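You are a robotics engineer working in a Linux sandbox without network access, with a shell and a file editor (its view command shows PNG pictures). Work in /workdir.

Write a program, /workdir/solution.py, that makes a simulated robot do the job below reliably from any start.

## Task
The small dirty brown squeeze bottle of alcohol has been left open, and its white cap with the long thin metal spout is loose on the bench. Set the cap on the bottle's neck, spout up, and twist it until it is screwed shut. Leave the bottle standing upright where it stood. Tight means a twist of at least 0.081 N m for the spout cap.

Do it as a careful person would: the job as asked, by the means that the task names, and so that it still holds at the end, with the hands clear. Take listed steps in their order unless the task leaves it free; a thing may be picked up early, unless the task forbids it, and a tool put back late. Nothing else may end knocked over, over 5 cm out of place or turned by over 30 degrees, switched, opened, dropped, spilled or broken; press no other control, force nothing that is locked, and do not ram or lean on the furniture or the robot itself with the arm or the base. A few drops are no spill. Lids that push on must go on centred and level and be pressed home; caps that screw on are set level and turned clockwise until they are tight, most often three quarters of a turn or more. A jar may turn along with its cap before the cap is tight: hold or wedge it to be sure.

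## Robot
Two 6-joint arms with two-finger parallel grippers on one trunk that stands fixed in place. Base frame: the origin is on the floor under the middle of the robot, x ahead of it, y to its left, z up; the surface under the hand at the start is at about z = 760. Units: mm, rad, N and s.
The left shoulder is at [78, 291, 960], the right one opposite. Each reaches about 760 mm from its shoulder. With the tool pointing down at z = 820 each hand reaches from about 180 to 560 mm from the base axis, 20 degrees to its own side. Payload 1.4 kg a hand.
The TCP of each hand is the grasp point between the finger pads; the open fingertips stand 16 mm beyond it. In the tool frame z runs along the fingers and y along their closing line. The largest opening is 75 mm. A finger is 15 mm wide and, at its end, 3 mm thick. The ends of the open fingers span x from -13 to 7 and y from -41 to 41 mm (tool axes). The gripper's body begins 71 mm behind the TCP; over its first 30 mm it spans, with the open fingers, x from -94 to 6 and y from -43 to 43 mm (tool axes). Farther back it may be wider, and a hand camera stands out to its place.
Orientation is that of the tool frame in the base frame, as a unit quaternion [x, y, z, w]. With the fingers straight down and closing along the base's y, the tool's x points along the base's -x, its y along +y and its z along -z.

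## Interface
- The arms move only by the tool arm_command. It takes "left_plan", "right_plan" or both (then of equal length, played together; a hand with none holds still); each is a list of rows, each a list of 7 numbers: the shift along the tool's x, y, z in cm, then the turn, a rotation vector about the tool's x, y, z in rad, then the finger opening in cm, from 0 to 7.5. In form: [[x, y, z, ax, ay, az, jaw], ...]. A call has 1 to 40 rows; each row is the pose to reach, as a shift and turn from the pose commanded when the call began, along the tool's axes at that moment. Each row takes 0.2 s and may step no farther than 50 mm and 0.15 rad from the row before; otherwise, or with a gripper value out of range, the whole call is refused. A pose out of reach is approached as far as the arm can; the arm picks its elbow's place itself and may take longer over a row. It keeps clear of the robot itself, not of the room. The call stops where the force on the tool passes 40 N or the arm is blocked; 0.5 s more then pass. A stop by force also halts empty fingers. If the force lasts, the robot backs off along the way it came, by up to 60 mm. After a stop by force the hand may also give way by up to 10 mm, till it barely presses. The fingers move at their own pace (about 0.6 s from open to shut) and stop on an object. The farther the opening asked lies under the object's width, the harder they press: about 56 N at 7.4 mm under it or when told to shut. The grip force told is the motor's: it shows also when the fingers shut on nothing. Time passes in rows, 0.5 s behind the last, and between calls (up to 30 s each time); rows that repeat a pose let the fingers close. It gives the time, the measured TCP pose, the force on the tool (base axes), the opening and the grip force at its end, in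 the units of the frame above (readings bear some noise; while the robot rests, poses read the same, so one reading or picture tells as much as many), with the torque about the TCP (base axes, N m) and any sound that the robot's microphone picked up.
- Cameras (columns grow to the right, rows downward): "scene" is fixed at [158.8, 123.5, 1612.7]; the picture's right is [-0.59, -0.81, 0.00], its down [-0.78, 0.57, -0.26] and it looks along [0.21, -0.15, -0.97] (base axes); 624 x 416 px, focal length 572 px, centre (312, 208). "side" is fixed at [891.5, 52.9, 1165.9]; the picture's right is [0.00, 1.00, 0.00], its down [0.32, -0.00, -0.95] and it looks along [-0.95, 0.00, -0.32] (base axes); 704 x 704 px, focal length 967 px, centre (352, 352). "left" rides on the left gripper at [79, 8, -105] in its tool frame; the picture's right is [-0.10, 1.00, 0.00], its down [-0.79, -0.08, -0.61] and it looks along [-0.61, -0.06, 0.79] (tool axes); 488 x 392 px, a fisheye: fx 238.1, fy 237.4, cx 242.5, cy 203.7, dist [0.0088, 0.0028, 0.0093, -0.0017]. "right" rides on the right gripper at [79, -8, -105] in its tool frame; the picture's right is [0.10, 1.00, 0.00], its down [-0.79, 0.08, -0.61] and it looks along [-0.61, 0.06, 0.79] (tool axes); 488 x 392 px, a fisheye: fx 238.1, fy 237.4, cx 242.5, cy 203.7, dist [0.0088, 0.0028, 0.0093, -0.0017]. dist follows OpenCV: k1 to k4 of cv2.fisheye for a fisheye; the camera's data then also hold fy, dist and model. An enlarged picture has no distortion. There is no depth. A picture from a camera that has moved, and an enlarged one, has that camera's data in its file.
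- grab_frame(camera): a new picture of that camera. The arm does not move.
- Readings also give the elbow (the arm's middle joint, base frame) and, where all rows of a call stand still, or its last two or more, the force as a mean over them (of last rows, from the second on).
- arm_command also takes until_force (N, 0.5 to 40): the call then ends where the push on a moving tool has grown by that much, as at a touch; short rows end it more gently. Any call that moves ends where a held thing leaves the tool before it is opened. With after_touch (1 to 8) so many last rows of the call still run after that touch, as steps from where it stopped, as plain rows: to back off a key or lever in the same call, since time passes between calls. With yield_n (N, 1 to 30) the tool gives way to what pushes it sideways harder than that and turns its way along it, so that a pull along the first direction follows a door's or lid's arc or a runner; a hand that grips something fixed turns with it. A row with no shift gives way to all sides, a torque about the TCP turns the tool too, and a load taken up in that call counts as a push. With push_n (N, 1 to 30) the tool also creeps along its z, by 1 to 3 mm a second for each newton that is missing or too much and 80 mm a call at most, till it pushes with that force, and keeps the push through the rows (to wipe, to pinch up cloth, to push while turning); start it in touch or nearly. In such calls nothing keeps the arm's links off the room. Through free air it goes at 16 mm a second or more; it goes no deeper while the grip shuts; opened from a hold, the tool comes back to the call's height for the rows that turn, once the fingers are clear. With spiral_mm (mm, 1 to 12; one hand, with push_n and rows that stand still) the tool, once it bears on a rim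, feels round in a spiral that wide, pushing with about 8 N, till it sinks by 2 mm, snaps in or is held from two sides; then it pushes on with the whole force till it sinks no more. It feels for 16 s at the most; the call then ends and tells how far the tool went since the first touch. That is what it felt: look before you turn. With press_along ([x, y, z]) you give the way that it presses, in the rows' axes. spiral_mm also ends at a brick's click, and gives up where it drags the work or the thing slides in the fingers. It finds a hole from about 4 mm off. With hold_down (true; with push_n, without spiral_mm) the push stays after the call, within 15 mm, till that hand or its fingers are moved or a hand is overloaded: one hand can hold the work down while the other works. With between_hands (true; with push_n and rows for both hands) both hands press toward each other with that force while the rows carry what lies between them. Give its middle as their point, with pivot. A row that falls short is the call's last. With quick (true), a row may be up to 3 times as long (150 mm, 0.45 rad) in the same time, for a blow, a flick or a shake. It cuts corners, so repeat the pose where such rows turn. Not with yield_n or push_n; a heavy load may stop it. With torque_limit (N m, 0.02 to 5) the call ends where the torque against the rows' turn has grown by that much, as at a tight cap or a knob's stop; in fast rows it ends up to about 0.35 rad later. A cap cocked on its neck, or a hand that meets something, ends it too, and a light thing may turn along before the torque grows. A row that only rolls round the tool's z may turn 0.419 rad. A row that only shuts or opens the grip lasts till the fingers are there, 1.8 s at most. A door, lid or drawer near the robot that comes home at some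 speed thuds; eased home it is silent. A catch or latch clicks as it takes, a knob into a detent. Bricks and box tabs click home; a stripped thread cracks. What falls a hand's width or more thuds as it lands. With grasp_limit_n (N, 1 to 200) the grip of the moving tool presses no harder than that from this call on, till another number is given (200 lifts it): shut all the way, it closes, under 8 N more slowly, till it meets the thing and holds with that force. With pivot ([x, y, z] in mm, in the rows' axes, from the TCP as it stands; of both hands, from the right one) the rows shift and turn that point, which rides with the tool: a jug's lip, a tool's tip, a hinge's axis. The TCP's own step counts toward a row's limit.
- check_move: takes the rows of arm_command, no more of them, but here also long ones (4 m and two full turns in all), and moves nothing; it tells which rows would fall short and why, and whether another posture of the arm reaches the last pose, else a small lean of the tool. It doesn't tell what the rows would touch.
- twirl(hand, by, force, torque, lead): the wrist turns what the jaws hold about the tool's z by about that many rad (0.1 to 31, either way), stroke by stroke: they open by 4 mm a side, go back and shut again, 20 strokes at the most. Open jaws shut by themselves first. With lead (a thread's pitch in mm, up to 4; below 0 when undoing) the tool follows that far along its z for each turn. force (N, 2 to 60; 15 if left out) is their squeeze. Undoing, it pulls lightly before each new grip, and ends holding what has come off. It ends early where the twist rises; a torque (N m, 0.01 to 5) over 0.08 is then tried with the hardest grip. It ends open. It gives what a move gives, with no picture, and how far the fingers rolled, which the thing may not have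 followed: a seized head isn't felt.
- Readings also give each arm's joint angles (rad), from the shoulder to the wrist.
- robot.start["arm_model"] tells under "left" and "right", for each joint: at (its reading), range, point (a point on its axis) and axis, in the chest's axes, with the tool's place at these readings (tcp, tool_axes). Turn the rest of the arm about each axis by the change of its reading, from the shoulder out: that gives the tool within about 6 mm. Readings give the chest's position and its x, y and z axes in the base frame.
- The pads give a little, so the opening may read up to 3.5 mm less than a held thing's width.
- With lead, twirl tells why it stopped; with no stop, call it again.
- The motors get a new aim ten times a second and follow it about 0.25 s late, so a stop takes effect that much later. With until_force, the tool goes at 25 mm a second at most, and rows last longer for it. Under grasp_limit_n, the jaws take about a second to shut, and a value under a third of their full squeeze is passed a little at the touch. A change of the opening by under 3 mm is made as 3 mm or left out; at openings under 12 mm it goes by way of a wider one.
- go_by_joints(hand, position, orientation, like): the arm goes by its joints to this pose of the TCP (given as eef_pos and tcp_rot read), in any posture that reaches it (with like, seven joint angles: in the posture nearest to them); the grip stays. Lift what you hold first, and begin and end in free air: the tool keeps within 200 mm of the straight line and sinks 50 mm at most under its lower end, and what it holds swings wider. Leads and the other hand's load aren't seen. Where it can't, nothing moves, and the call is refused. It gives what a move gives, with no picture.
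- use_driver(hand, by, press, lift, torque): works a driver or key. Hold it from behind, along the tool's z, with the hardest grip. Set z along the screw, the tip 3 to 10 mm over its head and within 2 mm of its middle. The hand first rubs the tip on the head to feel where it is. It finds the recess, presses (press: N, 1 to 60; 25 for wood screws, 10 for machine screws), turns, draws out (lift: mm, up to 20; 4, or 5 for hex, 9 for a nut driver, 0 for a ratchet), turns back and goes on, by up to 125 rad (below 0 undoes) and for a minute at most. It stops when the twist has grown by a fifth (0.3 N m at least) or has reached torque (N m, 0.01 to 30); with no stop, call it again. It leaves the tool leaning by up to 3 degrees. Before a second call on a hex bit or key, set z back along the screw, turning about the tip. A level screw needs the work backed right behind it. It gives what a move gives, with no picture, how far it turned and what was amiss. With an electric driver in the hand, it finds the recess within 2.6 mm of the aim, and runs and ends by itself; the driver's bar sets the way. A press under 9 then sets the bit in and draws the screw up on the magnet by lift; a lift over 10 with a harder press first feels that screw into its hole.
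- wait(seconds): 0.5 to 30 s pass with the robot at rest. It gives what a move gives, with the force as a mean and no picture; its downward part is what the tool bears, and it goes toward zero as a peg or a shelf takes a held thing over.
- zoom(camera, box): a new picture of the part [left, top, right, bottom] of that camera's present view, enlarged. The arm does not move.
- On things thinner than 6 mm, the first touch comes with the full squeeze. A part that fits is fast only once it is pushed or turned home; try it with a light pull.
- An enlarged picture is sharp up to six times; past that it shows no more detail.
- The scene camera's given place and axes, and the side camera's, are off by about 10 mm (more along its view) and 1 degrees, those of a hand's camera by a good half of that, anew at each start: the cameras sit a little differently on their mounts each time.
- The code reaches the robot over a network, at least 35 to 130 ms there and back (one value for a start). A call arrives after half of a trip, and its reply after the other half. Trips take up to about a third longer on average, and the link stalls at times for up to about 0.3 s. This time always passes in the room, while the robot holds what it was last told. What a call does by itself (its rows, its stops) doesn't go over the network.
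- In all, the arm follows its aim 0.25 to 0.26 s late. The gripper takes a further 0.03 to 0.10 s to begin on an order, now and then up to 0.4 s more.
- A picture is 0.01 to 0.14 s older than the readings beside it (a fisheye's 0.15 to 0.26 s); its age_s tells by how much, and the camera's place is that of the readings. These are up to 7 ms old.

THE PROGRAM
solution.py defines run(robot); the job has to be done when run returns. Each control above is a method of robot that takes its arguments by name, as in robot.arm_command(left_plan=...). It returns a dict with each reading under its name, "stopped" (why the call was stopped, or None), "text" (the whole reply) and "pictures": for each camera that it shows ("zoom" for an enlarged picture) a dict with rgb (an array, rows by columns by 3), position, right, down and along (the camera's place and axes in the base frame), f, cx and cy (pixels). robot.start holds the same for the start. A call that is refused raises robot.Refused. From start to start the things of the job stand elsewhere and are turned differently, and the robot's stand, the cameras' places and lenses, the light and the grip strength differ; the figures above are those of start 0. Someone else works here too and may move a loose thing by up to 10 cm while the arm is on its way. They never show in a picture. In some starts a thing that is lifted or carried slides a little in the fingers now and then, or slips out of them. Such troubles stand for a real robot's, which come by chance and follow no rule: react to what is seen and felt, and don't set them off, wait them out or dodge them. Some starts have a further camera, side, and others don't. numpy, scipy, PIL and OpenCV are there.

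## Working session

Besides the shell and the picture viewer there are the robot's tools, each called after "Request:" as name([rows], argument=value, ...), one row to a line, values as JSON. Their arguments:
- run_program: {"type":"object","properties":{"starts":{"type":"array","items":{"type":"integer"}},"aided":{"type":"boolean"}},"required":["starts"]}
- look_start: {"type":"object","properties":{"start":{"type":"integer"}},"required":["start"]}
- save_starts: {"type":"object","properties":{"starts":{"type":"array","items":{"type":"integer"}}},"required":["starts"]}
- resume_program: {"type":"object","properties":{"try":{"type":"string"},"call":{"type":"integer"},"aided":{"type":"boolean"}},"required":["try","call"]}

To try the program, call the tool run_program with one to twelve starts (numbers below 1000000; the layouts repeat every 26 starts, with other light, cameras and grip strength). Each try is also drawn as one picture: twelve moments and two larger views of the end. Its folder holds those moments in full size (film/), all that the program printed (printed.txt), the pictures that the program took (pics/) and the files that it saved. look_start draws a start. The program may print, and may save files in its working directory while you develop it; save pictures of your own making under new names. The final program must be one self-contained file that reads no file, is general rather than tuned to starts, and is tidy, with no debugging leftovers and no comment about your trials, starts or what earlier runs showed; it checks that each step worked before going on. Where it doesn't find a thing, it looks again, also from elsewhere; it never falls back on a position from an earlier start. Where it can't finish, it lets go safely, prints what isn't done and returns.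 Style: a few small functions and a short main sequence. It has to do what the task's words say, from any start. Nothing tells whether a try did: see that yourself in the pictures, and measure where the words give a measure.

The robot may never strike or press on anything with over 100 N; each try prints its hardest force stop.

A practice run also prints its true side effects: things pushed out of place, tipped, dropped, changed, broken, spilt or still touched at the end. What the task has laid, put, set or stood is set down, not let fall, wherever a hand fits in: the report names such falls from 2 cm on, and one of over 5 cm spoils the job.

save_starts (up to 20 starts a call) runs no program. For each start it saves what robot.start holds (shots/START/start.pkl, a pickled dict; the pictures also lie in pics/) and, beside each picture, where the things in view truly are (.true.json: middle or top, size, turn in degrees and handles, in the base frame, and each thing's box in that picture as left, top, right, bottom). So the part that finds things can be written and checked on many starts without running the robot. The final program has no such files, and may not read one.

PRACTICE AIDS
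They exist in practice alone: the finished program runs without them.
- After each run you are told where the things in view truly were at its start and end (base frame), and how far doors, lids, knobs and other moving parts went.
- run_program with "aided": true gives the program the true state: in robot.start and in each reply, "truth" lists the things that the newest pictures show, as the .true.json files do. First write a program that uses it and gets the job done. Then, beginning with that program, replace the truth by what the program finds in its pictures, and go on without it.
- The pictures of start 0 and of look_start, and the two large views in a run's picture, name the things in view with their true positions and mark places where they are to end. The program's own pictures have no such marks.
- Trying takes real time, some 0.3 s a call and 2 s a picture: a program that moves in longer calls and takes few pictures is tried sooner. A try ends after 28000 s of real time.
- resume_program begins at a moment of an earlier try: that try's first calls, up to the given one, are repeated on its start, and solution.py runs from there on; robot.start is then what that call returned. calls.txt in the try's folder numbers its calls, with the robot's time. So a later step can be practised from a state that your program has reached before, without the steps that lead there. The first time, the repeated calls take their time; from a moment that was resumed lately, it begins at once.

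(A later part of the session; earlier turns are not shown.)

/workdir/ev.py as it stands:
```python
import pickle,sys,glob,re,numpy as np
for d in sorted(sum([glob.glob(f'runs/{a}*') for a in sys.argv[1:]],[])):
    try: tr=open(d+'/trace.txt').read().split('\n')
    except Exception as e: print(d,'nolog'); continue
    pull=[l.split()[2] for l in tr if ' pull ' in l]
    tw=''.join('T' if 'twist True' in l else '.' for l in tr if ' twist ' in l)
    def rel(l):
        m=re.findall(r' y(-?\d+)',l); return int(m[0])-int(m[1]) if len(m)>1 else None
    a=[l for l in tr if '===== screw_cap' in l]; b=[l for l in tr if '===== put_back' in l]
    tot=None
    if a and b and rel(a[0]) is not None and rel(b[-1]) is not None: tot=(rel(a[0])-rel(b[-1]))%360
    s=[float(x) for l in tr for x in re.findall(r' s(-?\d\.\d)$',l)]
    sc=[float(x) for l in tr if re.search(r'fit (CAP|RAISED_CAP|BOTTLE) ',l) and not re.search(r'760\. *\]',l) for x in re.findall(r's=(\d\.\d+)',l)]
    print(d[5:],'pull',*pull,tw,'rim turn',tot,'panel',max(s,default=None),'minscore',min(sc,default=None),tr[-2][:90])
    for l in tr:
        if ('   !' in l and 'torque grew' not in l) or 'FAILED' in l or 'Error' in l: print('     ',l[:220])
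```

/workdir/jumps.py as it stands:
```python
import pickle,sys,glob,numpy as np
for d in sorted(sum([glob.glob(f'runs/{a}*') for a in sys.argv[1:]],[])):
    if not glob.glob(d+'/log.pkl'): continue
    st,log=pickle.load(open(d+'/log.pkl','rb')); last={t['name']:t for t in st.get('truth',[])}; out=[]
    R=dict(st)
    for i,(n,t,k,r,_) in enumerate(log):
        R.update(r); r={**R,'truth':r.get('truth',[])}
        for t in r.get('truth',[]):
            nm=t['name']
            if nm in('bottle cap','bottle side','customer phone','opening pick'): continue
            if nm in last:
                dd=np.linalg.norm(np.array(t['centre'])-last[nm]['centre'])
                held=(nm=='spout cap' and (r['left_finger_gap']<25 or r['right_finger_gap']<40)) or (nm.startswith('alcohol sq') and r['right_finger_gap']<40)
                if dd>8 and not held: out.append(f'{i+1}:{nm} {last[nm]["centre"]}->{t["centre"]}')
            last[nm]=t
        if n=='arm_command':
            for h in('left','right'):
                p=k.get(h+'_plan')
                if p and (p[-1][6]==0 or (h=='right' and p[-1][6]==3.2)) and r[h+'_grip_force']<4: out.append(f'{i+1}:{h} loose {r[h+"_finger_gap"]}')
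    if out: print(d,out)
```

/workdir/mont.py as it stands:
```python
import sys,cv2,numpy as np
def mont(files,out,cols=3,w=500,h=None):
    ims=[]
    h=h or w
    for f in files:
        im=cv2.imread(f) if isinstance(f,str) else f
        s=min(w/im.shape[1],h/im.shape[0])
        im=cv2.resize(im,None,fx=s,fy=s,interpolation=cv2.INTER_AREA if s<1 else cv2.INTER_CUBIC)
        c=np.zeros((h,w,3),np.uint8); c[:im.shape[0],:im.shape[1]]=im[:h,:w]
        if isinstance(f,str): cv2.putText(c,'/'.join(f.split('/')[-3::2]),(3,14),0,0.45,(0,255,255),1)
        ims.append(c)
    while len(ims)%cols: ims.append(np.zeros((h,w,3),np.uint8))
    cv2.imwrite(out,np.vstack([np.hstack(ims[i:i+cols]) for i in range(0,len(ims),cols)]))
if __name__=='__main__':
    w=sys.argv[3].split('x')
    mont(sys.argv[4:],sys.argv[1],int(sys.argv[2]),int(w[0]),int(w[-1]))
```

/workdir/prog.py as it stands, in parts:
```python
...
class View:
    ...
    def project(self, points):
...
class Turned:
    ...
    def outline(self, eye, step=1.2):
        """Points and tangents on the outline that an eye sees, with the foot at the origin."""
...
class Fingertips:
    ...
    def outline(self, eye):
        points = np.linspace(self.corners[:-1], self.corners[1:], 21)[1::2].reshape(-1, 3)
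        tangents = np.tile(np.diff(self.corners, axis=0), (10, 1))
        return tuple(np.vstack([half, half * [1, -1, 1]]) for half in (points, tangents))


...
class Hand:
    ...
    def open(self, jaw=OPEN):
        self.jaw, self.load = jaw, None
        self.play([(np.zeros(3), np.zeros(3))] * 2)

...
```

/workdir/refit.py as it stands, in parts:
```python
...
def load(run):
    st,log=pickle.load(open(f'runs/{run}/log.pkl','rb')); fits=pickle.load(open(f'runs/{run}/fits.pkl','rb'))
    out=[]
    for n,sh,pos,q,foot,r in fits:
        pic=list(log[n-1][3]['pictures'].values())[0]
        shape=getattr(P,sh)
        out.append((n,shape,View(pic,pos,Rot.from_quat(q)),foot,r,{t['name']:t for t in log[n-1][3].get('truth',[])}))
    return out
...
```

```bash
cd /workdir; python ev.py 023 | cut -c1-200; python jumps.py 023 | cut -c1-500
```

```text
023_start17 pull 1.8 .........TTT rim turn 240 panel -0.0 minscore 0.48 [191] end | cap 412,-10,844 y178 t0 bot 412,-10,760 y120 t0 s-0.0 real 509
023_start19 pull 13.0 1.8 .........TTT rim turn 237 panel -0.0 minscore 0.5 [326] end | cap 426,-66,844 y179 t0 bot 426,-66,760 y86 t0 s-0.0 real 750
      [101] FAILED the cap did not catch on the thread | cap 381,64,856 y69 t1 bot 384,68,760 y97 t0 s-0.0
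023_start20 pull 1.5 .........TTT rim turn 235 panel -0.0 minscore 0.49 [199] end | cap 437,-100,844 y169 t0 bot 437,-100,760 y93 t0 s-0.0 real 499
023_start21 pull 10.9 1.3 .........TTT rim turn 237 panel 2.0 minscore 0.5 [327] end | cap 376,-43,844 y-176 t0 bot 376,-43,760 y-3 t0 s-0.0 real 796
      [96] FAILED the cap did not catch on the thread | cap 382,53,853 y65 t2 bot 383,55,760 y-6 t1 s1.5
023_start23 pull 1.6 .........TTT rim turn 244 panel 1.0 minscore 0.51 [202] end | cap 445,-130,844 y174 t0 bot 445,-130,760 y-34 t0 s-0.0 real 541
023_start24 pull 2.5 .........TTT rim turn 235 panel -0.0 minscore 0.42 [195] end | cap 406,-152,844 y178 t0 bot 406,-152,760 y103 t0 s-0.0 real 517
023_start25 pull 1.7 ........TTT rim turn 235 panel 2.2 minscore 0.47 [186] end | cap 392,-108,844 y169 t0 bot 392,-108,760 y161 t0 s-0.0 real 539
023_start26 pull 11.2 14.1 15.5 15.4 18.4 ..... rim turn None panel -0.0 minscore 0.53 [625] end | cap 375,156,760 y114 t0 bot 405,17,760 y83 t0 s-0.0 real 1136
      [94] FAILED the cap did not catch on the thread | cap 380,63,855 y64 t2 bot 383,64,760 y89 t1 s-0.0
      [218] FAILED the cap did not catch on the thread | cap 379,61,856 y66 t2 bot 383,64,760 y89 t0 s-0.0
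      [337] FAILED the cap did not catch on the thread | cap 378,59,858 y67 t2 bot 382,62,760 y89 t1 s-0.0
      [464] FAILED the cap did not catch on the thread | cap 380,60,858 y68 t1 bot 383,63,760 y89 t0 s-0.0
      [587] FAILED the cap did not catch on the thread | cap 381,62,861 y70 t2 bot 383,63,760 y89 t1 s-0.0
023_start27 pull  rim turn None panel -0.0 minscore None [96] end | cap 360,-40,760 y90 t0 bot 415,-72,760 y49 t0 s-0.0 real 194
      [14] FAILED the left camera does not know the bench | cap 360,-40,760 y90 t0 bot 415,-72,760 y49 t0 s-0.0
      [33] FAILED the left camera does not know the bench | cap 360,-40,760 y90 t0 bot 415,-72,760 y49 t0 s-0.0
      [52] FAILED the left camera does not know the bench | cap 360,-40,760 y90 t0 bot 415,-72,760 y49 t0 s-0.0
      [71] FAILED the left camera does not know the bench | cap 360,-40,760 y90 t0 bot 415,-72,760 y49 t0 s-0.0
      [91] FAILED the left camera does not know the bench | cap 360,-40,760 y90 t0 bot 415,-72,760 y49 t0 s-0.0
023_start28 pull 1.9 ........TTT rim turn 241 panel 1.3 minscore 0.51 [193] end | cap 453,-65,844 y-176 t0 bot 453,-65,760 y162 t0 s-0.0 real 531
      [6]    ! ['left hand out of reach, approached as far as the arm can: row 3 (row 3: joint 4 at its end (1 is at the shoulder); short by 19.0 m'] | cap 360,-40,760 y90 t0 bot 451,-61,760 y147 t0 s
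023_start29 pull 18.3 18.2 20.4 ... rim turn None panel 2.4 minscore 0.26 [618] end | cap 390,162,760 y114 t0 bot 401,69,760 y-148 t0 s-0.0 real 1033
      [85] FAILED the bottle is not where it was expected | cap 391,156,776 y113 t3 bot 402,62,760 y-144 t0 s-0.0
      [110]    ! ['right hand out of reach, approached as far as the arm can: row 13 (row 13: joint 4 at its end (1 is at the shoulder); short by 18.'] | cap 392,163,760 y113 t0 bot 402,62,760 y-144 t
      [196] FAILED the cap did not catch on the thread | cap 398,64,861 y71 t2 bot 402,67,760 y-144 t0 s2.3
      [239]    ! ['right hand out of reach, approached as far as the arm can: row 12 (row 12: joint 4 at its end (1 is at the shoulder); short by 21.'] | cap 389,163,760 y113 t0 bot 466,-61,760 y-160 
      [250]    ! ['right hand out of reach, approached as far as the arm can: row 12 (row 12: joint 4 at its end (1 is at the shoulder); short by 30.'] | cap 389,163,760 y113 t0 bot 466,-61,760 y-160 
      [306]    ! ['stopped in row 3 (right hand): the held thing left the tool; the commanded pose is now the measured one'] | cap 390,165,774 y114 t0 bot 403,70,760 y-143 t0 s2.4
      [328] FAILED the cap did not catch on the thread | cap 400,68,861 y72 t1 bot 403,71,760 y-143 t1 s2.4
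      [369]    ! ['right hand out of reach, approached as far as the arm can: row 12 (row 12: joint 4 at its end (1 is at the shoulder); short by 30.'] | cap 391,164,760 y114 t0 bot 466,-65,760 y-162 
      [472] FAILED the cap did not catch on the thread | cap 400,63,863 y72 t1 bot 402,67,760 y-150 t1 s1.5
      [514]    ! ['right hand out of reach, approached as far as the arm can: row 12 (row 12: joint 4 at its end (1 is at the shoulder); short by 30.'] | cap 390,164,760 y114 t0 bot 466,-62,760 y-165 
      [525]    ! ['right hand out of reach, approached as far as the arm can: row 12 (row 12: joint 4 at its end (1 is at the shoulder); short by 21.'] | cap 390,164,760 y114 t0 bot 466,-62,760 y-165 
      [592] FAILED the bottle is not where it was expected | cap 388,163,779 y114 t1 bot 401,69,760 y-148 t0 s-0.0
      [618]    ! ['right hand out of reach, approached as far as the arm can: row 13 (row 13: joint 4 at its end (1 is at the shoulder); short by 29.'] | cap 390,162,760 y114 t0 bot 401,69,760 y-148 t
023_start30 pull 2.3 ...........TTT rim turn 242 panel 2.3 minscore 0.5 [220] end | cap 518,-35,844 y169 t0 bot 518,-35,760 y-3 t0 s-0.0 real 544
      [164]    ! ['stopped in row 11 (right hand): the held thing left the tool; the commanded pose is now the measured one'] | cap 413,74,846 y-157 t1 bot 413,74,761 y13 t1 s2.3
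      [170]    ! ['stopped in row 7 (right hand): the held thing left the tool; the commanded pose is now the measured one'] | cap 413,75,848 y-169 t0 bot 413,75,763 y13 t1 s2.3
      [177]    ! ['stopped in row 5 (right hand): the held thing left the tool; the commanded pose is now the measured one'] | cap 414,75,850 y-176 t0 bot 413,75,765 y12 t0 s2.3
runs/023_start29 ['570:right loose 35.1']
```

```bash
cd /workdir; for s in 26 19 21; do echo == $s; awk '/===== steady_bottle/{p=1} /===== let_go|===== screw_cap/{p=0} p' runs/023_start$s/trace.txt | grep -E "fit|lower l|twist|pull|look l|settle l" | head -24| cut -c1-170; done; grep -E "mount|Fingert" runs/023_start{26,19,21,29,27}/trace.txt | cut -c1-120 | awk 'NR%1==0' | head -40
```

```text
== 26
[64] fit BOTTLE [393.3  63.7 763.9] d=[-1.4  0.3 -1. ] s=0.54 | cap 374,155,772 y107 t1 bot 382,61,760 y89 t0 s-0.0
[69] fit BOTTLE [392.4  63.8 764.2] d=[-0.5 -1.7  0.4] s=0.53 | cap 374,155,772 y107 t1 bot 381,62,760 y89 t1 s-0.0
[74] look l True dp [10.1  7.6 -2.2] dq [ 3.7 -0.1 -0.7]
[75] fit RAISED_CAP [393.4  63.2 878.2] d=[ 0.8  0.4 -0.4] s=0.60 | cap 383,59,875 y94 t0 bot 381,62,760 y89 t1 s-0.0
[81] settle l n=6 e=[-0.1 -0.8  0.6]
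[82] look l True dp [ 9.5  6.6 -2.7] dq [ 3.9 -0.  -0.9]
[92] lower l n=10 e=[ 1.9 -1.3 -4.7] F=[0.9 0.2 3.3] | cap 383,59,844 y94 t1 bot 381,62,760 y89 t1 s-0.0
[93] twist False tip [-3.1 -3.1  7.8] Tz 0.03 | cap 381,58,844 y65 t2 bot 381,62,760 y89 t1 s-0.0
[94] pull 11.2 | cap 380,63,855 y64 t2 bot 383,64,760 y89 t1 s-0.0
[192] fit BOTTLE [394.5  64.9 764.2] d=[-0.3  0.8  0. ] s=0.54 | cap 374,157,772 y109 t1 bot 383,63,760 y89 t0 s-0.0
[199] fit BOTTLE [394.9  65.2 764.5] d=[ 0.2 -0.1  0.8] s=0.55 | cap 374,157,772 y109 t1 bot 383,63,760 y89 t0 s-0.0
[204] look l True dp [10.1  7.8 -2. ] dq [ 3.9 -0.1 -0.7]
[205] fit RAISED_CAP [399.4  67.9 874.6] d=[-0.1  0.2 -1.7] s=0.54 | cap 388,63,871 y97 t1 bot 383,64,760 y89 t0 s-0.0
[207] settle l n=2 e=[-0.7  0.1 -0.2]
[208] look l True dp [10.4  7.7 -2.1] dq [ 3.9 -0.1 -0.7]
[216] lower l n=8 e=[ 0.2 -2.2 -4.7] F=[0.7 0.6 3.4] | cap 384,58,844 y96 t0 bot 383,64,760 y89 t0 s-0.0
[217] twist False tip [-4.8 -4.7  7.4] Tz 0.06 | cap 381,57,844 y66 t2 bot 383,64,760 y89 t0 s-0.0
[218] pull 14.1 | cap 379,61,856 y66 t2 bot 383,64,760 y89 t0 s-0.0
[312] fit BOTTLE [392.6  63.5 764.3] d=[-1.9 -0.5 -0.2] s=0.54 | cap 378,159,772 y111 t0 bot 381,61,760 y89 t0 s-0.0
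[317] fit BOTTLE [393.2  63.9 764.6] d=[ 0.5 -1.   0. ] s=0.55 | cap 378,159,772 y111 t0 bot 382,62,760 y89 t0 s-0.0
[322] look l True dp [10.3  7.9 -3.3] dq [ 3.7 -0.1 -0.6]
[323] fit RAISED_CAP [398.1  66.2 873.8] d=[ 0.8  0.2 -1.3] s=0.53 | cap 387,62,870 y98 t1 bot 382,62,760 y89 t1 s-0.0
[325] settle l n=2 e=[-0.3 -0.3  1.3]
[326] look l True dp [10.2  7.8 -3.6] dq [ 3.9 -0.  -0.8]
== 19
[69] fit BOTTLE [387.7  56.7 760.7] d=[-1.   1.7 -1. ] s=0.51 | cap 377,165,772 y111 t1 bot 382,66,760 y96 t0 s-0.0
[78] fit BOTTLE [389.5  57.8 761.3] d=[-1.2  1.1  0.4] s=0.51 | cap 377,165,772 y111 t1 bot 384,67,760 y97 t0 s-0.0
[83] look l True dp [ 4.3 -7.6 -2.8] dq [ 2.2 -2.4  1.1]
[84] fit RAISED_CAP [390.7  61.2 870.3] d=[ 1.1 -0.1  0.4] s=0.50 | cap 386,69,871 y99 t0 bot 384,68,760 y97 t0 s-0.0
[89] settle l n=5 e=[ 0.3  0.2 -0. ]
[90] look l True dp [ 4.3 -8.2 -2.4] dq [ 2.2 -2.4  1.1]
[99] lower l n=9 e=[ 0.  -2.1 -5.2] F=[1.1 0.1 3.9] | cap 383,64,844 y99 t1 bot 384,68,760 y97 t0 s-0.0
[100] twist False tip [-3.9 -2.8 10.5] Tz 0.04 | cap 381,62,843 y70 t2 bot 384,68,760 y97 t0 s-0.0
[101] pull 13.0 | cap 381,64,856 y69 t1 bot 384,68,760 y97 t0 s-0.0
[200] fit BOTTLE [389.4  56.7 760.8] d=[-0.7  2.4 -0.2] s=0.50 | cap 373,161,776 y111 t0 bot 384,66,760 y98 t0 s-0.0
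[208] fit BOTTLE [392.8  58.2 762.1] d=[-1.1  0.8  1.3] s=0.51 | cap 373,161,776 y111 t0 bot 388,68,761 y98 t0 s-0.0
[213] look l True dp [ 4.2 -8.2 -3.7] dq [ 2.2 -2.4  1. ]
[214] fit RAISED_CAP [392.6  59.2 869. ] d=[-1.2  1.  -0.9] s=0.55 | cap 387,67,870 y99 t1 bot 387,68,760 y99 t0 s-0.0
[216] settle l n=2 e=[ 0.7 -0.2  1.5]
[217] look l True dp [ 5.3 -8.7 -1.9] dq [ 2.  -2.8  1.2]
[226] lower l n=9 e=[ 0.8 -0.5 -1.6] F=[4.1 1.1 4.8] | cap 387,67,847 y99 t1 bot 387,68,760 y99 t1 s-0.0
[227] twist False tip [-0.7  0.8 15.1] Tz 0.07 | cap 386,67,847 y71 t1 bot 387,68,760 y99 t1 s-0.0
[228] pull 1.8 | cap 387,69,852 y70 t2 bot 388,71,764 y99 t2 s-0.0
== 21
[64] fit BOTTLE [384.   54.3 765.1] d=[-6.4  0.  -1.1] s=0.50 | cap 383,151,777 y107 t0 bot 381,53,760 y-5 t0 s-0.0
[71] fit BOTTLE [385.1  54.8 765.8] d=[ 0.5 -0.9  0.8] s=0.50 | cap 383,151,777 y107 t0 bot 382,54,760 y-6 t0 s1.4
[76] look l True dp [0.4 2.5 6.6] dq [-0.1 -2.5 -2.5]
[77] fit RAISED_CAP [392.5  55.7 874.7] d=[ 1.5 -0.7 -0.2] s=0.55 | cap 390,54,869 y95 t0 bot 383,55,760 y-6 t1 s1.4
[81] settle l n=4 e=[ 0.8  0.5 -0.4]
[82] look l True dp [-0.5  2.5  6.1] dq [-0.1 -2.6 -2.5]
[94] lower l n=12 e=[-0.4 -1.9 -4.1] F=[ 0.  -0.1  4.9] | cap 382,51,844 y94 t1 bot 383,55,760 y-6 t1 s1.5
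[95] twist False tip [-3.6 -1.5 11.7] Tz -0.01 | cap 380,50,844 y65 t4 bot 383,55,760 y-6 t1 s1.5
[96] pull 10.9 | cap 382,53,853 y65 t2 bot 383,55,760 y-6 t1 s1.5
[190] fit BOTTLE [388.4  56.  765.4] d=[-2.8  1.1  0. ] s=0.52 | cap 377,149,774 y108 t1 bot 386,55,760 y5 t0 s-0.0
[198] fit BOTTLE [390.1  56.9 766. ] d=[ 1.1 -0.9  0.8] s=0.51 | cap 378,149,774 y108 t1 bot 387,57,760 y4 t1 s1.7
[203] look l True dp [-0.1  2.2  6.3] dq [-0.1 -2.4 -2.5]
[204] fit RAISED_CAP [392.4  56.4 871.9] d=[ 0.9 -0.  -2. ] s=0.56 | cap 390,54,867 y96 t0 bot 387,57,760 y4 t1 s1.7
[213] settle l n=9 e=[ 0.3 -0.4  1.5]
[214] look l True dp [-1.3  1.1  5.9] dq [-0.  -2.4 -2.8]
[225] lower l n=11 e=[-0.8 -0.2 -1.6] F=[4.1 0.  6.3] | cap 387,56,847 y97 t1 bot 388,56,760 y5 t1 s1.8
[226] twist False tip [-2.5  0.5 14.8] Tz 0.06 | cap 388,57,847 y69 t2 bot 389,56,760 y4 t1 s1.9
[227] pull 1.3 | cap 388,59,853 y67 t0 bot 388,59,766 y4 t1 s1.9
runs/023_start26/trace.txt:[5] fit Fingertips [-0.3 -0.  -8.7] 0.77
runs/023_start26/trace.txt:[5] mount left n=2 [ 79.    8.1 -96.6]
runs/023_start26/trace.txt:[9] fit Fingertips [4.  2.6 7.1] 0.65
runs/023_start26/trace.txt:[9] mount right n=2 [  75.   -11.  -111.4]
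runs/023_start26/trace.txt:[133] fit Fingertips [0. 0. 0.] 0.77
runs/023_start26/trace.txt:[133] mount left n=2 [ 79.    8.1 -96.6]
runs/023_start26/trace.txt:[137] fit Fingertips [-0.7 -0.   0.5] 0.68
runs/023_start26/trace.txt:[137] mount right n=2 [  75.7  -11.  -111.9]
runs/023_start26/trace.txt:[260] fit Fingertips [-0.6 -0.1  1. ] 0.77
runs/023_start26/trace.txt:[260] mount left n=2 [ 79.6   8.2 -97.6]
runs/023_start26/trace.txt:[264] fit Fingertips [ 0.2 -0.   0. ] 0.69
runs/023_start26/trace.txt:[264] mount right n=2 [  75.5  -10.9 -111.9]
runs/023_start26/trace.txt:[379] fit Fingertips [ 0.3  0.  -0.5] 0.77
runs/023_start26/trace.txt:[379] mount left n=2 [ 79.3   8.2 -97.1]
runs/023_start26/trace.txt:[383] fit Fingertips [-0.3  0.1  0.5] 0.69
runs/023_start26/trace.txt:[383] mount right n=2 [  75.8  -11.  -112.5]
runs/023_start26/trace.txt:[499] fit Fingertips [0. 0. 0.] 0.77
runs/023_start26/trace.txt:[499] mount left n=2 [ 79.3   8.2 -97.1]
runs/023_start26/trace.txt:[503] fit Fingertips [ 0.6 -0.1 -1. ] 0.68
runs/023_start26/trace.txt:[503] mount right n=2 [  75.2  -10.9 -111.4]
runs/023_start19/trace.txt:[5] fit Fingertips [ 0.9 -4.4  3.6] 0.76
runs/023_start19/trace.txt:[5] mount left n=2 [  78.6   12.2 -109. ]
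runs/023_start19/trace.txt:[9] fit Fingertips [-0.6  3.5 -0.5] 0.67
runs/023_start19/trace.txt:[9] mount right n=2 [  79.9  -10.6 -104. ]
runs/023_start19/trace.txt:[146] fit Fingertips [-0.6 -0.1  1. ] 0.77
runs/023_start19/trace.txt:[146] mount left n=2 [  79.1   12.2 -110. ]
runs/023_start19/trace.txt:[150] fit Fingertips [-0.2 -0.   0. ] 0.70
runs/023_start19/trace.txt:[150] mount right n=2 [  80.1  -10.5 -104. ]
runs/023_start19/trace.txt:[282]    ! ['stopped in row 14 (left hand): the torque grew by the amount asked; the commande
runs/023_start19/trace.txt:[291]    ! ['stopped in row 3 (left hand): the torque grew by the amount asked; the commanded
runs/023_start19/trace.txt:[298]    ! ['stopped in row 3 (left hand): the torque grew by the amount asked; the commanded
runs/023_start21/trace.txt:[5] fit Fingertips [ 1.2  4.8 -3.6] 0.67
runs/023_start21/trace.txt:[5] mount left n=2 [  78.3    3.2 -101.7]
runs/023_start21/trace.txt:[9] fit Fingertips [-5.8 -1.4  8.7] 0.76
runs/023_start21/trace.txt:[9] mount right n=2 [  84.9   -6.  -113.3]
runs/023_start21/trace.txt:[137] fit Fingertips [-0.  0.  0.] 0.67
runs/023_start21/trace.txt:[137] mount left n=2 [  78.3    3.1 -101.7]
runs/023_start21/trace.txt:[141] fit Fingertips [-0.4  0.   0.5] 0.75
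runs/023_start21/trace.txt:[141] mount right n=2 [  85.3   -6.  -113.8]
runs/023_start21/trace.txt:[287]    ! ['stopped in row 14 (left hand): the torque grew by the amount asked; the commande
```

```bash
cd /workdir; cat > tc.py <<'E'
import pickle,sys,numpy as np
from scipy.spatial.transform import Rotation as Rot
np.set_printoptions(precision=1,suppress=True,linewidth=200)
st,log=pickle.load(open('runs/'+sys.argv[1]+'/log.pkl','rb'))
a,b=int(sys.argv[2]),int(sys.argv[3]); h=sys.argv[4]
R=dict(st)
for i,(n,t,k,r,_) in enumerate(log[:b]):
    if n=='arm_command' and i+1>=a and h+'_plan' in k:
        q=Rot.from_quat(R[h+'_tcp_rot']); p=k[h+'_plan']
        T={t['name']:t for t in r.get('truth',[])}
        f=lambda t:'-' if t is None else f"{int(t['centre'][0])},{int(t['centre'][1])},{t['foot_top_z'][0]:.0f} t{t['tilt']}"
        print(i+1,len(p),'cmd',q.apply(np.array(p[-1][:3])*10),'rot',np.degrees(q.apply(p[-1][3:6])),'got',np.array(r[h+'_eef_pos'])-R[h+'_eef_pos'],np.degrees((Rot.from_quat(r[h+'_tcp_rot'])*q.inv()).as_rotvec()),'F',np.array(r[h+'_contact_force']),'| c',f(T.get('spout cap')),'b',f(T.get('alcohol squeeze bottle')))
    R.update(r)
E
python tc.py 023_start26 72 94 left; python tc.py 023_start26 204 218 left;  python tc.py 023_start21 76 96 left
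```

```text
72 6 cmd [  3.3 -40.3  -4.4] rot [ 0.2  0.1 -4.9] got [  4.2 -40.   -4.3] [ 0.   0.  -4.6] F [-3.3  0.3 -0.3] | c 382,89,875 t1 b 381,62,760 t1
73 5 cmd [  0.9 -29.2  -2.1] rot [ 0.4  0.2 -3.8] got [  0.8 -30.1  -0.5] [ 0.5  0.2 -3.9] F [-5.3  2.5 -0.9] | c 383,59,875 t0 b 381,62,760 t1
76 2 cmd [ -0.9  -0.2 -10.4] rot [ 0.1 -0.1  0. ] got [ 1.8 -1.4 -6.7] [-0.3 -0.4 -0. ] F [0.6 1.2 2.7] | c 385,57,868 t0 b 381,62,760 t1
77 1 cmd [-2.3  1.2 -5.1] rot [0.3 0.2 0.1] got [-2.3  0.3 -6.2] [ 0.   0.2 -0. ] F [ 2.2 -0.3  0.3] | c 382,58,861 t0 b 381,62,760 t1
78 1 cmd [-0.5  1.3 -0.1] rot [0.3 0.1 0.1] got [-1.7  1.5 -2.2] [0.2 0.3 0.2] F [ 3.8 -0.2  0.2] | c 380,59,859 t1 b 381,62,760 t1
79 1 cmd [0.9 0.2 1.7] rot [ 0.1 -0.2 -0. ] got [-0.2  0.  -0.2] [ 0.2  0.  -0. ] F [-0.9  0.2  0.3] | c 380,60,859 t1 b 381,62,760 t1
80 1 cmd [1.1 0.3 1.9] rot [-0.1 -0.3  0. ] got [-0.3  0.1  0.5] [ 0.1  0.1 -0. ] F [ 3.1 -0.3 -0.3] | c 380,60,859 t1 b 381,62,760 t1
81 1 cmd [1.3 0.2 1.5] rot [-0.2 -0.3  0. ] got [1.7 0.9 1.2] [ 0.  -0.1  0.1] F [-2.8  0.5 -1.6] | c 381,60,860 t1 b 381,62,760 t1
83 1 cmd [ 0.3 -0.1 -2. ] rot [0. 0. 0.] got [ 0.4  0.4 -0.2] [-0.   0.   0.1] F [-2.4  0.9 -0.1] | c 381,60,860 t1 b 381,62,760 t1
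84 1 cmd [ 0.1 -0.3 -2. ] rot [0. 0. 0.] got [ 0.3 -1.1 -0.5] [-0.  -0.2 -0.1] F [-0.8  0.   2. ] | c 382,59,861 t1 b 381,62,760 t1
85 1 cmd [-0.1  0.2 -2. ] rot [0. 0. 0.] got [ 1.1 -0.1 -0.5] [-0.1 -0.2 -0. ] F [-1.5  0.2  1.6] | c 383,59,860 t0 b 381,62,760 t1
86 1 cmd [-0.7  0.3 -2. ] rot [0. 0. 0.] got [ 1.4 -0.3 -0.5] [-0.1 -0.3 -0. ] F [-0.5  0.5  1.9] | c 385,58,859 t0 b 381,62,760 t1
87 1 cmd [-1.5  0.5 -2. ] rot [0. 0. 0.] got [-3.4  0.4 -5.9] [0.1 0.1 0.1] F [ 4.9 -0.6  0.2] | c 381,60,853 t0 b 381,62,760 t1
88 1 cmd [ 0.3  0.3 -2. ] rot [0. 0. 0.] got [ 0.7  0.8 -0.2] [0. 0. 0.] F [-0.1 -1.3  1.8] | c 381,60,853 t0 b 381,62,760 t1
89 1 cmd [-0.1 -0.2 -2. ] rot [0. 0. 0.] got [-0.3 -0.1 -1.5] [-0.1 -0.1 -0.1] F [ 0.4 -0.1  0.9] | c 382,60,852 t0 b 381,62,760 t1
90 1 cmd [ 0.  -0.1 -2. ] rot [0. 0. 0.] got [-0.2 -0.3 -0.6] [ 0.1 -0.1  0. ] F [-0.6 -0.6  1.5] | c 382,60,851 t0 b 381,62,760 t1
91 1 cmd [ 0.1  0.1 -2. ] rot [0. 0. 0.] got [ 1.3  0.2 -2. ] [ 0.  -0.1  0.1] F [-0.5 -0.4  2.3] | c 382,59,849 t1 b 381,62,760 t1
92 5 cmd [ -0.   -0.7 -10. ] rot [0. 0. 0.] got [ 0.7 -1.  -5.6] [-0.3 -0.1 -0.2] F [0.9 0.2 3.3] | c 383,59,844 t1 b 381,62,760 t1
93 6 cmd [ 0.2 -1.4 -3.9] rot [ -0.   -2.  -29.9] got [-2.7 -1.4 -2. ] [ -1.3  -1.3 -29.2] F [-7.5  2.8  1.6] | c 381,58,844 t2 b 381,62,760 t1
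94 8 cmd [ 0.   2.2 31.9] rot [0. 0. 0.] got [-0.8  4.5 11.4] [ 2.5  0.2 -0.6] F [-2.3  1.4 -2.6] | c 380,63,855 t2 b 383,64,760 t1
206 1 cmd [-3.1 -2.4 -7.2] rot [-0.5  0.9 -0.4] got [-0.2 -1.7 -5.2] [-0.2  0.4 -0.3] F [-0.4  1.1  1.9] | c 388,62,866 t1 b 383,64,760 t0
207 1 cmd [-2.9 -0.8 -3.1] rot [-0.3  0.6 -0.2] got [-2.9 -0.7 -3.7] [-0.   0.4 -0.3] F [0.7 0.  1.6] | c 385,61,862 t1 b 383,64,760 t0
209 1 cmd [-0.6 -0.2 -2. ] rot [0. 0. 0.] got [-1.9  0.3 -3.1] [ 0.1  0.2 -0.1] F [0.6 0.4 1.5] | c 383,61,859 t1 b 383,64,760 t0
210 1 cmd [ 0.4 -0.3 -2. ] rot [0. 0. 0.] got [-0.5 -0.8 -1.1] [0. 0. 0.] F [-0.9  0.3  1.7] | c 383,60,858 t1 b 383,64,760 t0
211 1 cmd [ 0.6  0.1 -2. ] rot [0. 0. 0.] got [ 0.9 -0.3 -1.8] [-0.1  0.1 -0. ] F [ 1.9 -0.4  1.9] | c 383,60,856 t1 b 383,64,760 t0
212 1 cmd [ 0.2  0.2 -2. ] rot [0. 0. 0.] got [ 0.7 -0.1 -1.4] [-0.1 -0.2  0.1] F [-1.1  0.5  1.4] | c 384,60,855 t1 b 383,64,760 t0
213 1 cmd [-0.2  0.3 -2. ] rot [0. 0. 0.] got [-0.1  0.  -2.1] [0. 0. 0.] F [0.1 0.5 2. ] | c 384,60,853 t1 b 383,64,760 t0
214 1 cmd [-0.2  0.3 -2. ] rot [0. 0. 0.] got [ 0.1  0.1 -2.1] [ 0.   0.2 -0. ] F [0.3 0.5 2.1] | c 384,60,851 t1 b 383,64,760 t0
215 1 cmd [-0.2  0.3 -2. ] rot [0. 0. 0.] got [-1.   0.  -2.8] [-0.  -0.2  0. ] F [ 0.5 -0.1  2.3] | c 383,60,848 t1 b 383,64,760 t0
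216 5 cmd [ -0.   -0.7 -10. ] rot [0. 0. 0.] got [ 0.8 -1.1 -4.4] [-0.6 -0.  -0.1] F [0.7 0.6 3.4] | c 384,58,844 t0 b 383,64,760 t0
217 6 cmd [ 0.1 -0.6 -4. ] rot [ -0.   -2.  -29.9] got [-2.7 -2.4 -2.8] [ -1.3  -1.  -29.1] F [-5.5  1.4  2.2] | c 381,57,844 t2 b 383,64,760 t0
218 8 cmd [ 0.   2.2 31.9] rot [0. 0. 0.] got [-1.2  3.9 14.1] [ 1.1  0.8 -0.4] F [-2.2  0.6 -1.9] | c 379,61,856 t2 b 383,64,760 t0
78 1 cmd [-6.2 -1.  -6.1] rot [ 0.  -0.1 -0.5] got [-6.5 -1.8 -8.8] [ 0.1  0.1 -0.6] F [ 0.6 -0.3 -0.8] | c 383,52,860 t1 b 383,55,760 t1
79 1 cmd [-0.8  0.7  0.7] rot [-0.  -0.2 -0. ] got [-0.2 -0.1  0. ] [ 0.   0.2 -0. ] F [ 1.7 -1.6  0.1] | c 383,52,860 t1 b 383,55,760 t1
80 1 cmd [-0.6  0.7  0.7] rot [-0.1 -0.4  0. ] got [ 0.3  1.  -0.2] [-0.2 -0.6  0. ] F [ 7.2 -1.2 -0.1] | c 383,52,859 t0 b 383,55,760 t1
81 1 cmd [-0.8 -0.1  0.9] rot [ 0.1  0.1 -0. ] got [-1.8 -0.5  1.4] [ 0.   0.2 -0. ] F [-3.7  1.  -1. ] | c 382,52,861 t0 b 383,55,760 t1
83 1 cmd [ 0.7  0.2 -2. ] rot [0. 0. 0.] got [-0.1  0.6 -0.1] [0.  0.  0.1] F [-1.3 -0.5 -0.1] | c 381,53,861 t0 b 383,55,760 t1
84 1 cmd [ 0.8 -0.1 -2. ] rot [0. 0. 0.] got [ 0.5  0.1 -0.1] [0. 0. 0.] F [-4.8  1.   0.5] | c 382,52,861 t0 b 383,55,760 t1
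85 1 cmd [ 0.6 -0.1 -2. ] rot [0. 0. 0.] got [ 1.  -0.8 -0.1] [-0.1 -0.4  0. ] F [-3.6  0.9  0.7] | c 383,52,861 t0 b 383,55,760 t1
86 1 cmd [-0.1  0.3 -2. ] rot [0. 0. 0.] got [ 0.6 -0.1  0.1] [-0.1 -0.2 -0. ] F [-0.7  0.3  1.1] | c 383,52,861 t1 b 383,55,760 t1
87 1 cmd [-0.4  0.4 -2. ] rot [0. 0. 0.] got [ 0.9 -0.4 -0.5] [-0.  -0.2 -0.1] F [0.4 0.7 2.3] | c 384,51,861 t1 b 383,55,760 t1
88 1 cmd [-0.9  0.5 -2. ] rot [0. 0. 0.] got [-1.1  1.2 -3.6] [0.  0.  0.1] F [0.6 0.  2. ] | c 383,52,857 t1 b 383,55,760 t1
89 1 cmd [-0.3 -0.  -2. ] rot [0. 0. 0.] got [-0.2 -0.3 -1.4] [0. 0. 0.] F [-0.4 -0.3  2.9] | c 383,52,856 t1 b 383,55,760 t1
90 1 cmd [-0.3  0.1 -2. ] rot [0. 0. 0.] got [-0.6  0.2 -2. ] [ 0.   0.2 -0. ] F [ 0.7 -0.2  1.5] | c 382,52,854 t1 b 383,55,760 t1
91 1 cmd [ 0.1  0.  -2. ] rot [0. 0. 0.] got [-0.2 -0.6 -1. ] [-0.  -0.2 -0.1] F [-0.8  0.8  2.2] | c 382,52,853 t1 b 383,55,760 t1
92 1 cmd [ 0.1  0.3 -2. ] rot [0. 0. 0.] got [ 0.   0.4 -2.5] [0. 0. 0.] F [ 1.2 -1.2  1.4] | c 382,52,850 t1 b 383,55,760 t1
93 1 cmd [ 0.1  0.1 -2. ] rot [0. 0. 0.] got [ 0.2  0.  -2.6] [0.  0.2 0.1] F [ 0.7 -0.9  1.9] | c 382,52,848 t1 b 383,55,760 t1
94 5 cmd [ -0.5   0.  -10. ] rot [0. 0. 0.] got [-0.2 -1.4 -4.2] [-0.6 -0.3 -0.1] F [ 0.  -0.1  4.9] | c 382,51,844 t1 b 383,55,760 t1
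95 6 cmd [ 1.4 -0.8 -4.1] rot [ -1.4   0.  -30. ] got [-1.8 -2.   1.8] [ -3.1   0.9 -29.1] F [-5.   2.2  2.9] | c 380,50,844 t4 b 383,55,760 t1
96 8 cmd [ 1.5 -0.  32. ] rot [0. 0. 0.] got [ 0.9  2.6 10.9] [ 1.8  0.  -0.6] F [-4.9  0.8 -2.2] | c 382,53,853 t2 b 383,55,760 t1
```

```bash
cd /workdir; cat > dev/exp_slide.py <<'E'
import numpy as np
from scipy.spatial.transform import Rotation as Rot
np.set_printoptions(precision=1,suppress=True,linewidth=200)
def run(robot):
    R=dict(robot.start)
    def show(tag,r):
        T={t['name']:t for t in r.get('truth',[])}
        f=lambda t:'-' if t is None else f"{t['centre'][0]},{t['centre'][1]},{t['foot_top_z'][0]:.0f} y{t['yaw']:.0f} t{t['tilt']}"
        print(tag,np.array(r['left_eef_pos']),np.array(r['left_contact_force']),'c',f(T.get('spout cap')),'b',f(T.get('alcohol squeeze bottle')),r.get('stopped'),[l for l in r['text'].split('\n') if 'sound' in l or 'click' in l])
    def mv(d,n=1):
        q=Rot.from_quat(R['left_tcp_rot']).inv()
        r=robot.arm_command(left_plan=[[*(q.apply(d)/10*k/n),0,0,0,0] for k in range(1,n+1)]); R.update(r); show(d,r)
    show('s',R)
    for i in range(7): mv([-0.5,1.5,0])
    mv([0,0,32],8)
E
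cp dev/exp_slide.py solution.py
```

```text
(no output)
```

Request:
resume_program(try="023_start26", call=216, aided=true)

```text
start 26: the program ran to its end; ended at 274 s after 8 calls; force stops 0; side effects: alcohol bottle is still touched; alcohol bottle/cap is still touched; picture: runs/024_start26/film.png
truly, at the start (base frame, mm): alcohol squeeze bottle middle [403.0, 17.0, 802.0], turned 84.0 degrees; spout cap middle [360.0, 60.0, 782.0], turned 90.0 degrees; bottle side middle [405.0, 31.0, 797.0], slid to -0.0 (shut 0.0, open 5.0); three-wing screwdriver middle [547.0, 172.0, 822.0], turned 90.0 degrees; flat screwdriver middle [547.0, 148.0, 822.0], turned 90.0 degrees; star screwdriver middle [547.0, 124.0, 822.0], turned 90.0 degrees; screwdriver rack middle [545.0, 135.0, 794.0], turned 90.0 degrees; bottle cap middle [610.0, 265.0, 872.0], turned 30.0 degrees; alcohol refill bottle middle [610.0, 265.0, 817.0], turned 30.0 degrees; bottle cap middle [640.0, 345.0, 892.0], turned 30.0 degrees; customer phone middle [582.0, -58.0, 764.0], turned 88.0 degrees; replacement battery middle [585.0, 30.0, 762.0], turned 93.0 degrees; customer phone middle [585.0, -145.0, 764.0], turned 92.0 degrees; parts tray middle [640.0, 155.0, 767.0], turned 90.0 degrees; distilled water bottle middle [640.0, 345.0, 827.0], turned 30.0 degrees; soldering iron middle [555.0, 433.0, 798.0], turned 90.0 degrees
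truly, at the end (base frame, mm): alcohol squeeze bottle middle [383.0, 64.0, 802.0], turned 89.0 degrees; spout cap middle [375.0, 66.0, 883.0], turned 96.0 degrees; bottle side middle [383.0, 78.0, 797.0], slid to -0.0 (shut 0.0, open 5.0); star screwdriver middle [547.0, 124.0, 822.0], turned 90.0 degrees; screwdriver rack middle [545.0, 135.0, 794.0], turned 90.0 degrees; flat screwdriver middle [547.0, 148.0, 822.0], turned 90.0 degrees; three-wing screwdriver middle [547.0, 172.0, 822.0], turned 90.0 degrees; replacement battery middle [585.0, 30.0, 762.0], turned 93.0 degrees; customer phone middle [582.0, -58.0, 764.0], turned 88.0 degrees; parts tray middle [640.0, 155.0, 767.0], turned 90.0 degrees; opening pick middle [666.0, 63.0, 761.0], turned -160.0 degrees; customer phone middle [585.0, -145.0, 764.0], turned 92.0 degrees; opening pick middle [671.0, 29.0, 761.0], turned 130.0 degrees; alcohol refill bottle middle [610.0, 265.0, 817.0], turned 30.0 degrees; bottle cap middle [610.0, 265.0, 872.0], turned 30.0 degrees; nylon spudger middle [708.0, 91.0, 762.0], turned 93.0 degrees
truly, parts that move: bottle side slides from 0 (shut) to 5 (open) mm: -0 at the start, -0 to -0 on the way, -0 at the end; bit case lid turns from 0 (shut) to 110 (open) degrees: -0 at the start, -0 to -0 on the way, -0 at the end
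s [385.1  57.5 879.8] [ 0.5 -0.2  3.1] c 384.0,58.0,844 y96 t0 b 383.0,64.0,760 y89 t0 None []
[-0.5, 1.5, 0] [385.4  57.7 879.9] [-0.8  0.4  3.9] c 384.0,58.0,844 y96 t0 b 383.0,64.0,760 y89 t0 None []
[-0.5, 1.5, 0] [385.6  58.1 880. ] [ 0.9 -0.7  3.9] c 384.0,58.0,844 y96 t0 b 383.0,64.0,760 y89 t0 None []
[-0.5, 1.5, 0] [385.6  58.8 880. ] [ 2.2 -1.   3.7] c 384.0,58.0,844 y96 t1 b 383.0,64.0,760 y89 t0 None []
[-0.5, 1.5, 0] [385.6  59.2 879.9] [ 2.7 -1.   4.3] c 384.0,58.0,844 y96 t1 b 383.0,64.0,760 y89 t0 None []
[-0.5, 1.5, 0] [385.4  59.7 880. ] [ 3.4 -0.7  3.5] c 383.0,59.0,844 y96 t2 b 383.0,64.0,760 y89 t0 None []
[-0.5, 1.5, 0] [385.2  60.2 880.1] [ 3.8 -1.5  2.2] c 383.0,59.0,844 y96 t2 b 383.0,64.0,760 y89 t0 None []
[-0.5, 1.5, 0] [384.8  60.6 879.9] [ 3.7 -1.9  2.1] c 383.0,59.0,844 y96 t2 b 383.0,64.0,760 y89 t0 None []
[0, 0, 32] [377.1  66.2 896.8] [ 0.  -0.6 -2.3] c 375.0,66.0,860 y96 t2 b 383.0,64.0,760 y89 t0 None []
```

```bash
cd /workdir; cat refit.py; python refit.py 023_start26 199 >/dev/null; cp v/m.png v/a.png 2>/dev/null; ls -t v | head -3
```

```text
import pickle,sys,cv2,numpy as np,time
import prog as P
from prog import *
from mont import mont
np.set_printoptions(precision=1,suppress=True,linewidth=200)
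def load(run):
    st,log=pickle.load(open(f'runs/{run}/log.pkl','rb')); fits=pickle.load(open(f'runs/{run}/fits.pkl','rb'))
    out=[]
    for n,sh,pos,q,foot,r in fits:
        pic=list(log[n-1][3]['pictures'].values())[0]
        shape=getattr(P,sh)
        out.append((n,shape,View(pic,pos,Rot.from_quat(q)),foot,r,{t['name']:t for t in log[n-1][3].get('truth',[])}))
    return out
def draw(v,shape,foot,crop=True,label=''):
    pts,_=shape.outline(v.position-foot); uv=v.project(foot+pts)
    im=v.rgb[:,:,::-1].copy()
    for u in uv: cv2.circle(im,tuple((u*16).astype(int).tolist()),14,(0,255,0),-1,cv2.LINE_AA,4)
    if crop:
        c=(uv.min(0)+uv.max(0))/2; h=int(0.75*(uv.max(0)-uv.min(0)).max())+8
        im=cv2.getRectSubPix(im,(2*h,2*h),tuple(map(float,c)))
    im=cv2.resize(im,(320,320),interpolation=cv2.INTER_CUBIC); cv2.putText(im,label,(3,14),0,0.5,(0,255,255),1)
    return im
if __name__=='__main__':
    F=load(sys.argv[1]); ims=[]
    for n,sh,v,foot,r,T in F[:int(sys.argv[2])]:
        if len(sys.argv)>3:
            t=time.time(); r=fit(v,sh,foot,12,8 if v.position[2]<1300 else 0); print(n,sh.name,r[0],r[0]-foot,round(r[1],2),round(time.time()-t,2))
        ims.append(draw(v,sh,r[0],label=f'{n} {r[1]:.2f} z{r[0][2]:.1f}'))
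    mont(ims,'v/m.png',5,320)
a.png
m.png
scenes.pkl
```

```bash
cd /workdir; cat > t21.py <<'E'
import sys
from refit import *
ims=[]
for run,ns in (('023_start26',(199,205)),('023_start19',(78,84)),('023_start29',(85,592))):
    for n,sh,v,foot,r,T in load(run):
        if n in ns:
            pts,_=sh.outline(v.position-r[0]); uv=v.project(r[0]+pts)
            im=v.rgb[:,:,::-1].copy(); print(run,n,im.shape,v.position-r[0],r[1])
            for u in uv: cv2.circle(im,tuple((u*16).astype(int).tolist()),14,(0,255,0),-1,cv2.LINE_AA,4)
            ims.append(cv2.resize(im,(500,500)))
mont(ims,'v/m.png',3,500)
E
python t21.py
```

```text
023_start26 199 (488, 488, 3) [  6.8 -39.4 181.7] 0.5502656
023_start26 205 (488, 488, 3) [-18.3 -26.8 151.3] 0.54161173
023_start19 78 (488, 488, 3) [  3.  -32.4 180.8] 0.50536644
023_start19 84 (488, 488, 3) [-16.1 -18.  161.3] 0.49541986
023_start29 85 (488, 488, 3) [ -1.1 -62.6 153.4] 0.2686902
023_start29 592 (488, 488, 3) [ -1.1 -47.6 170. ] 0.25616288
```

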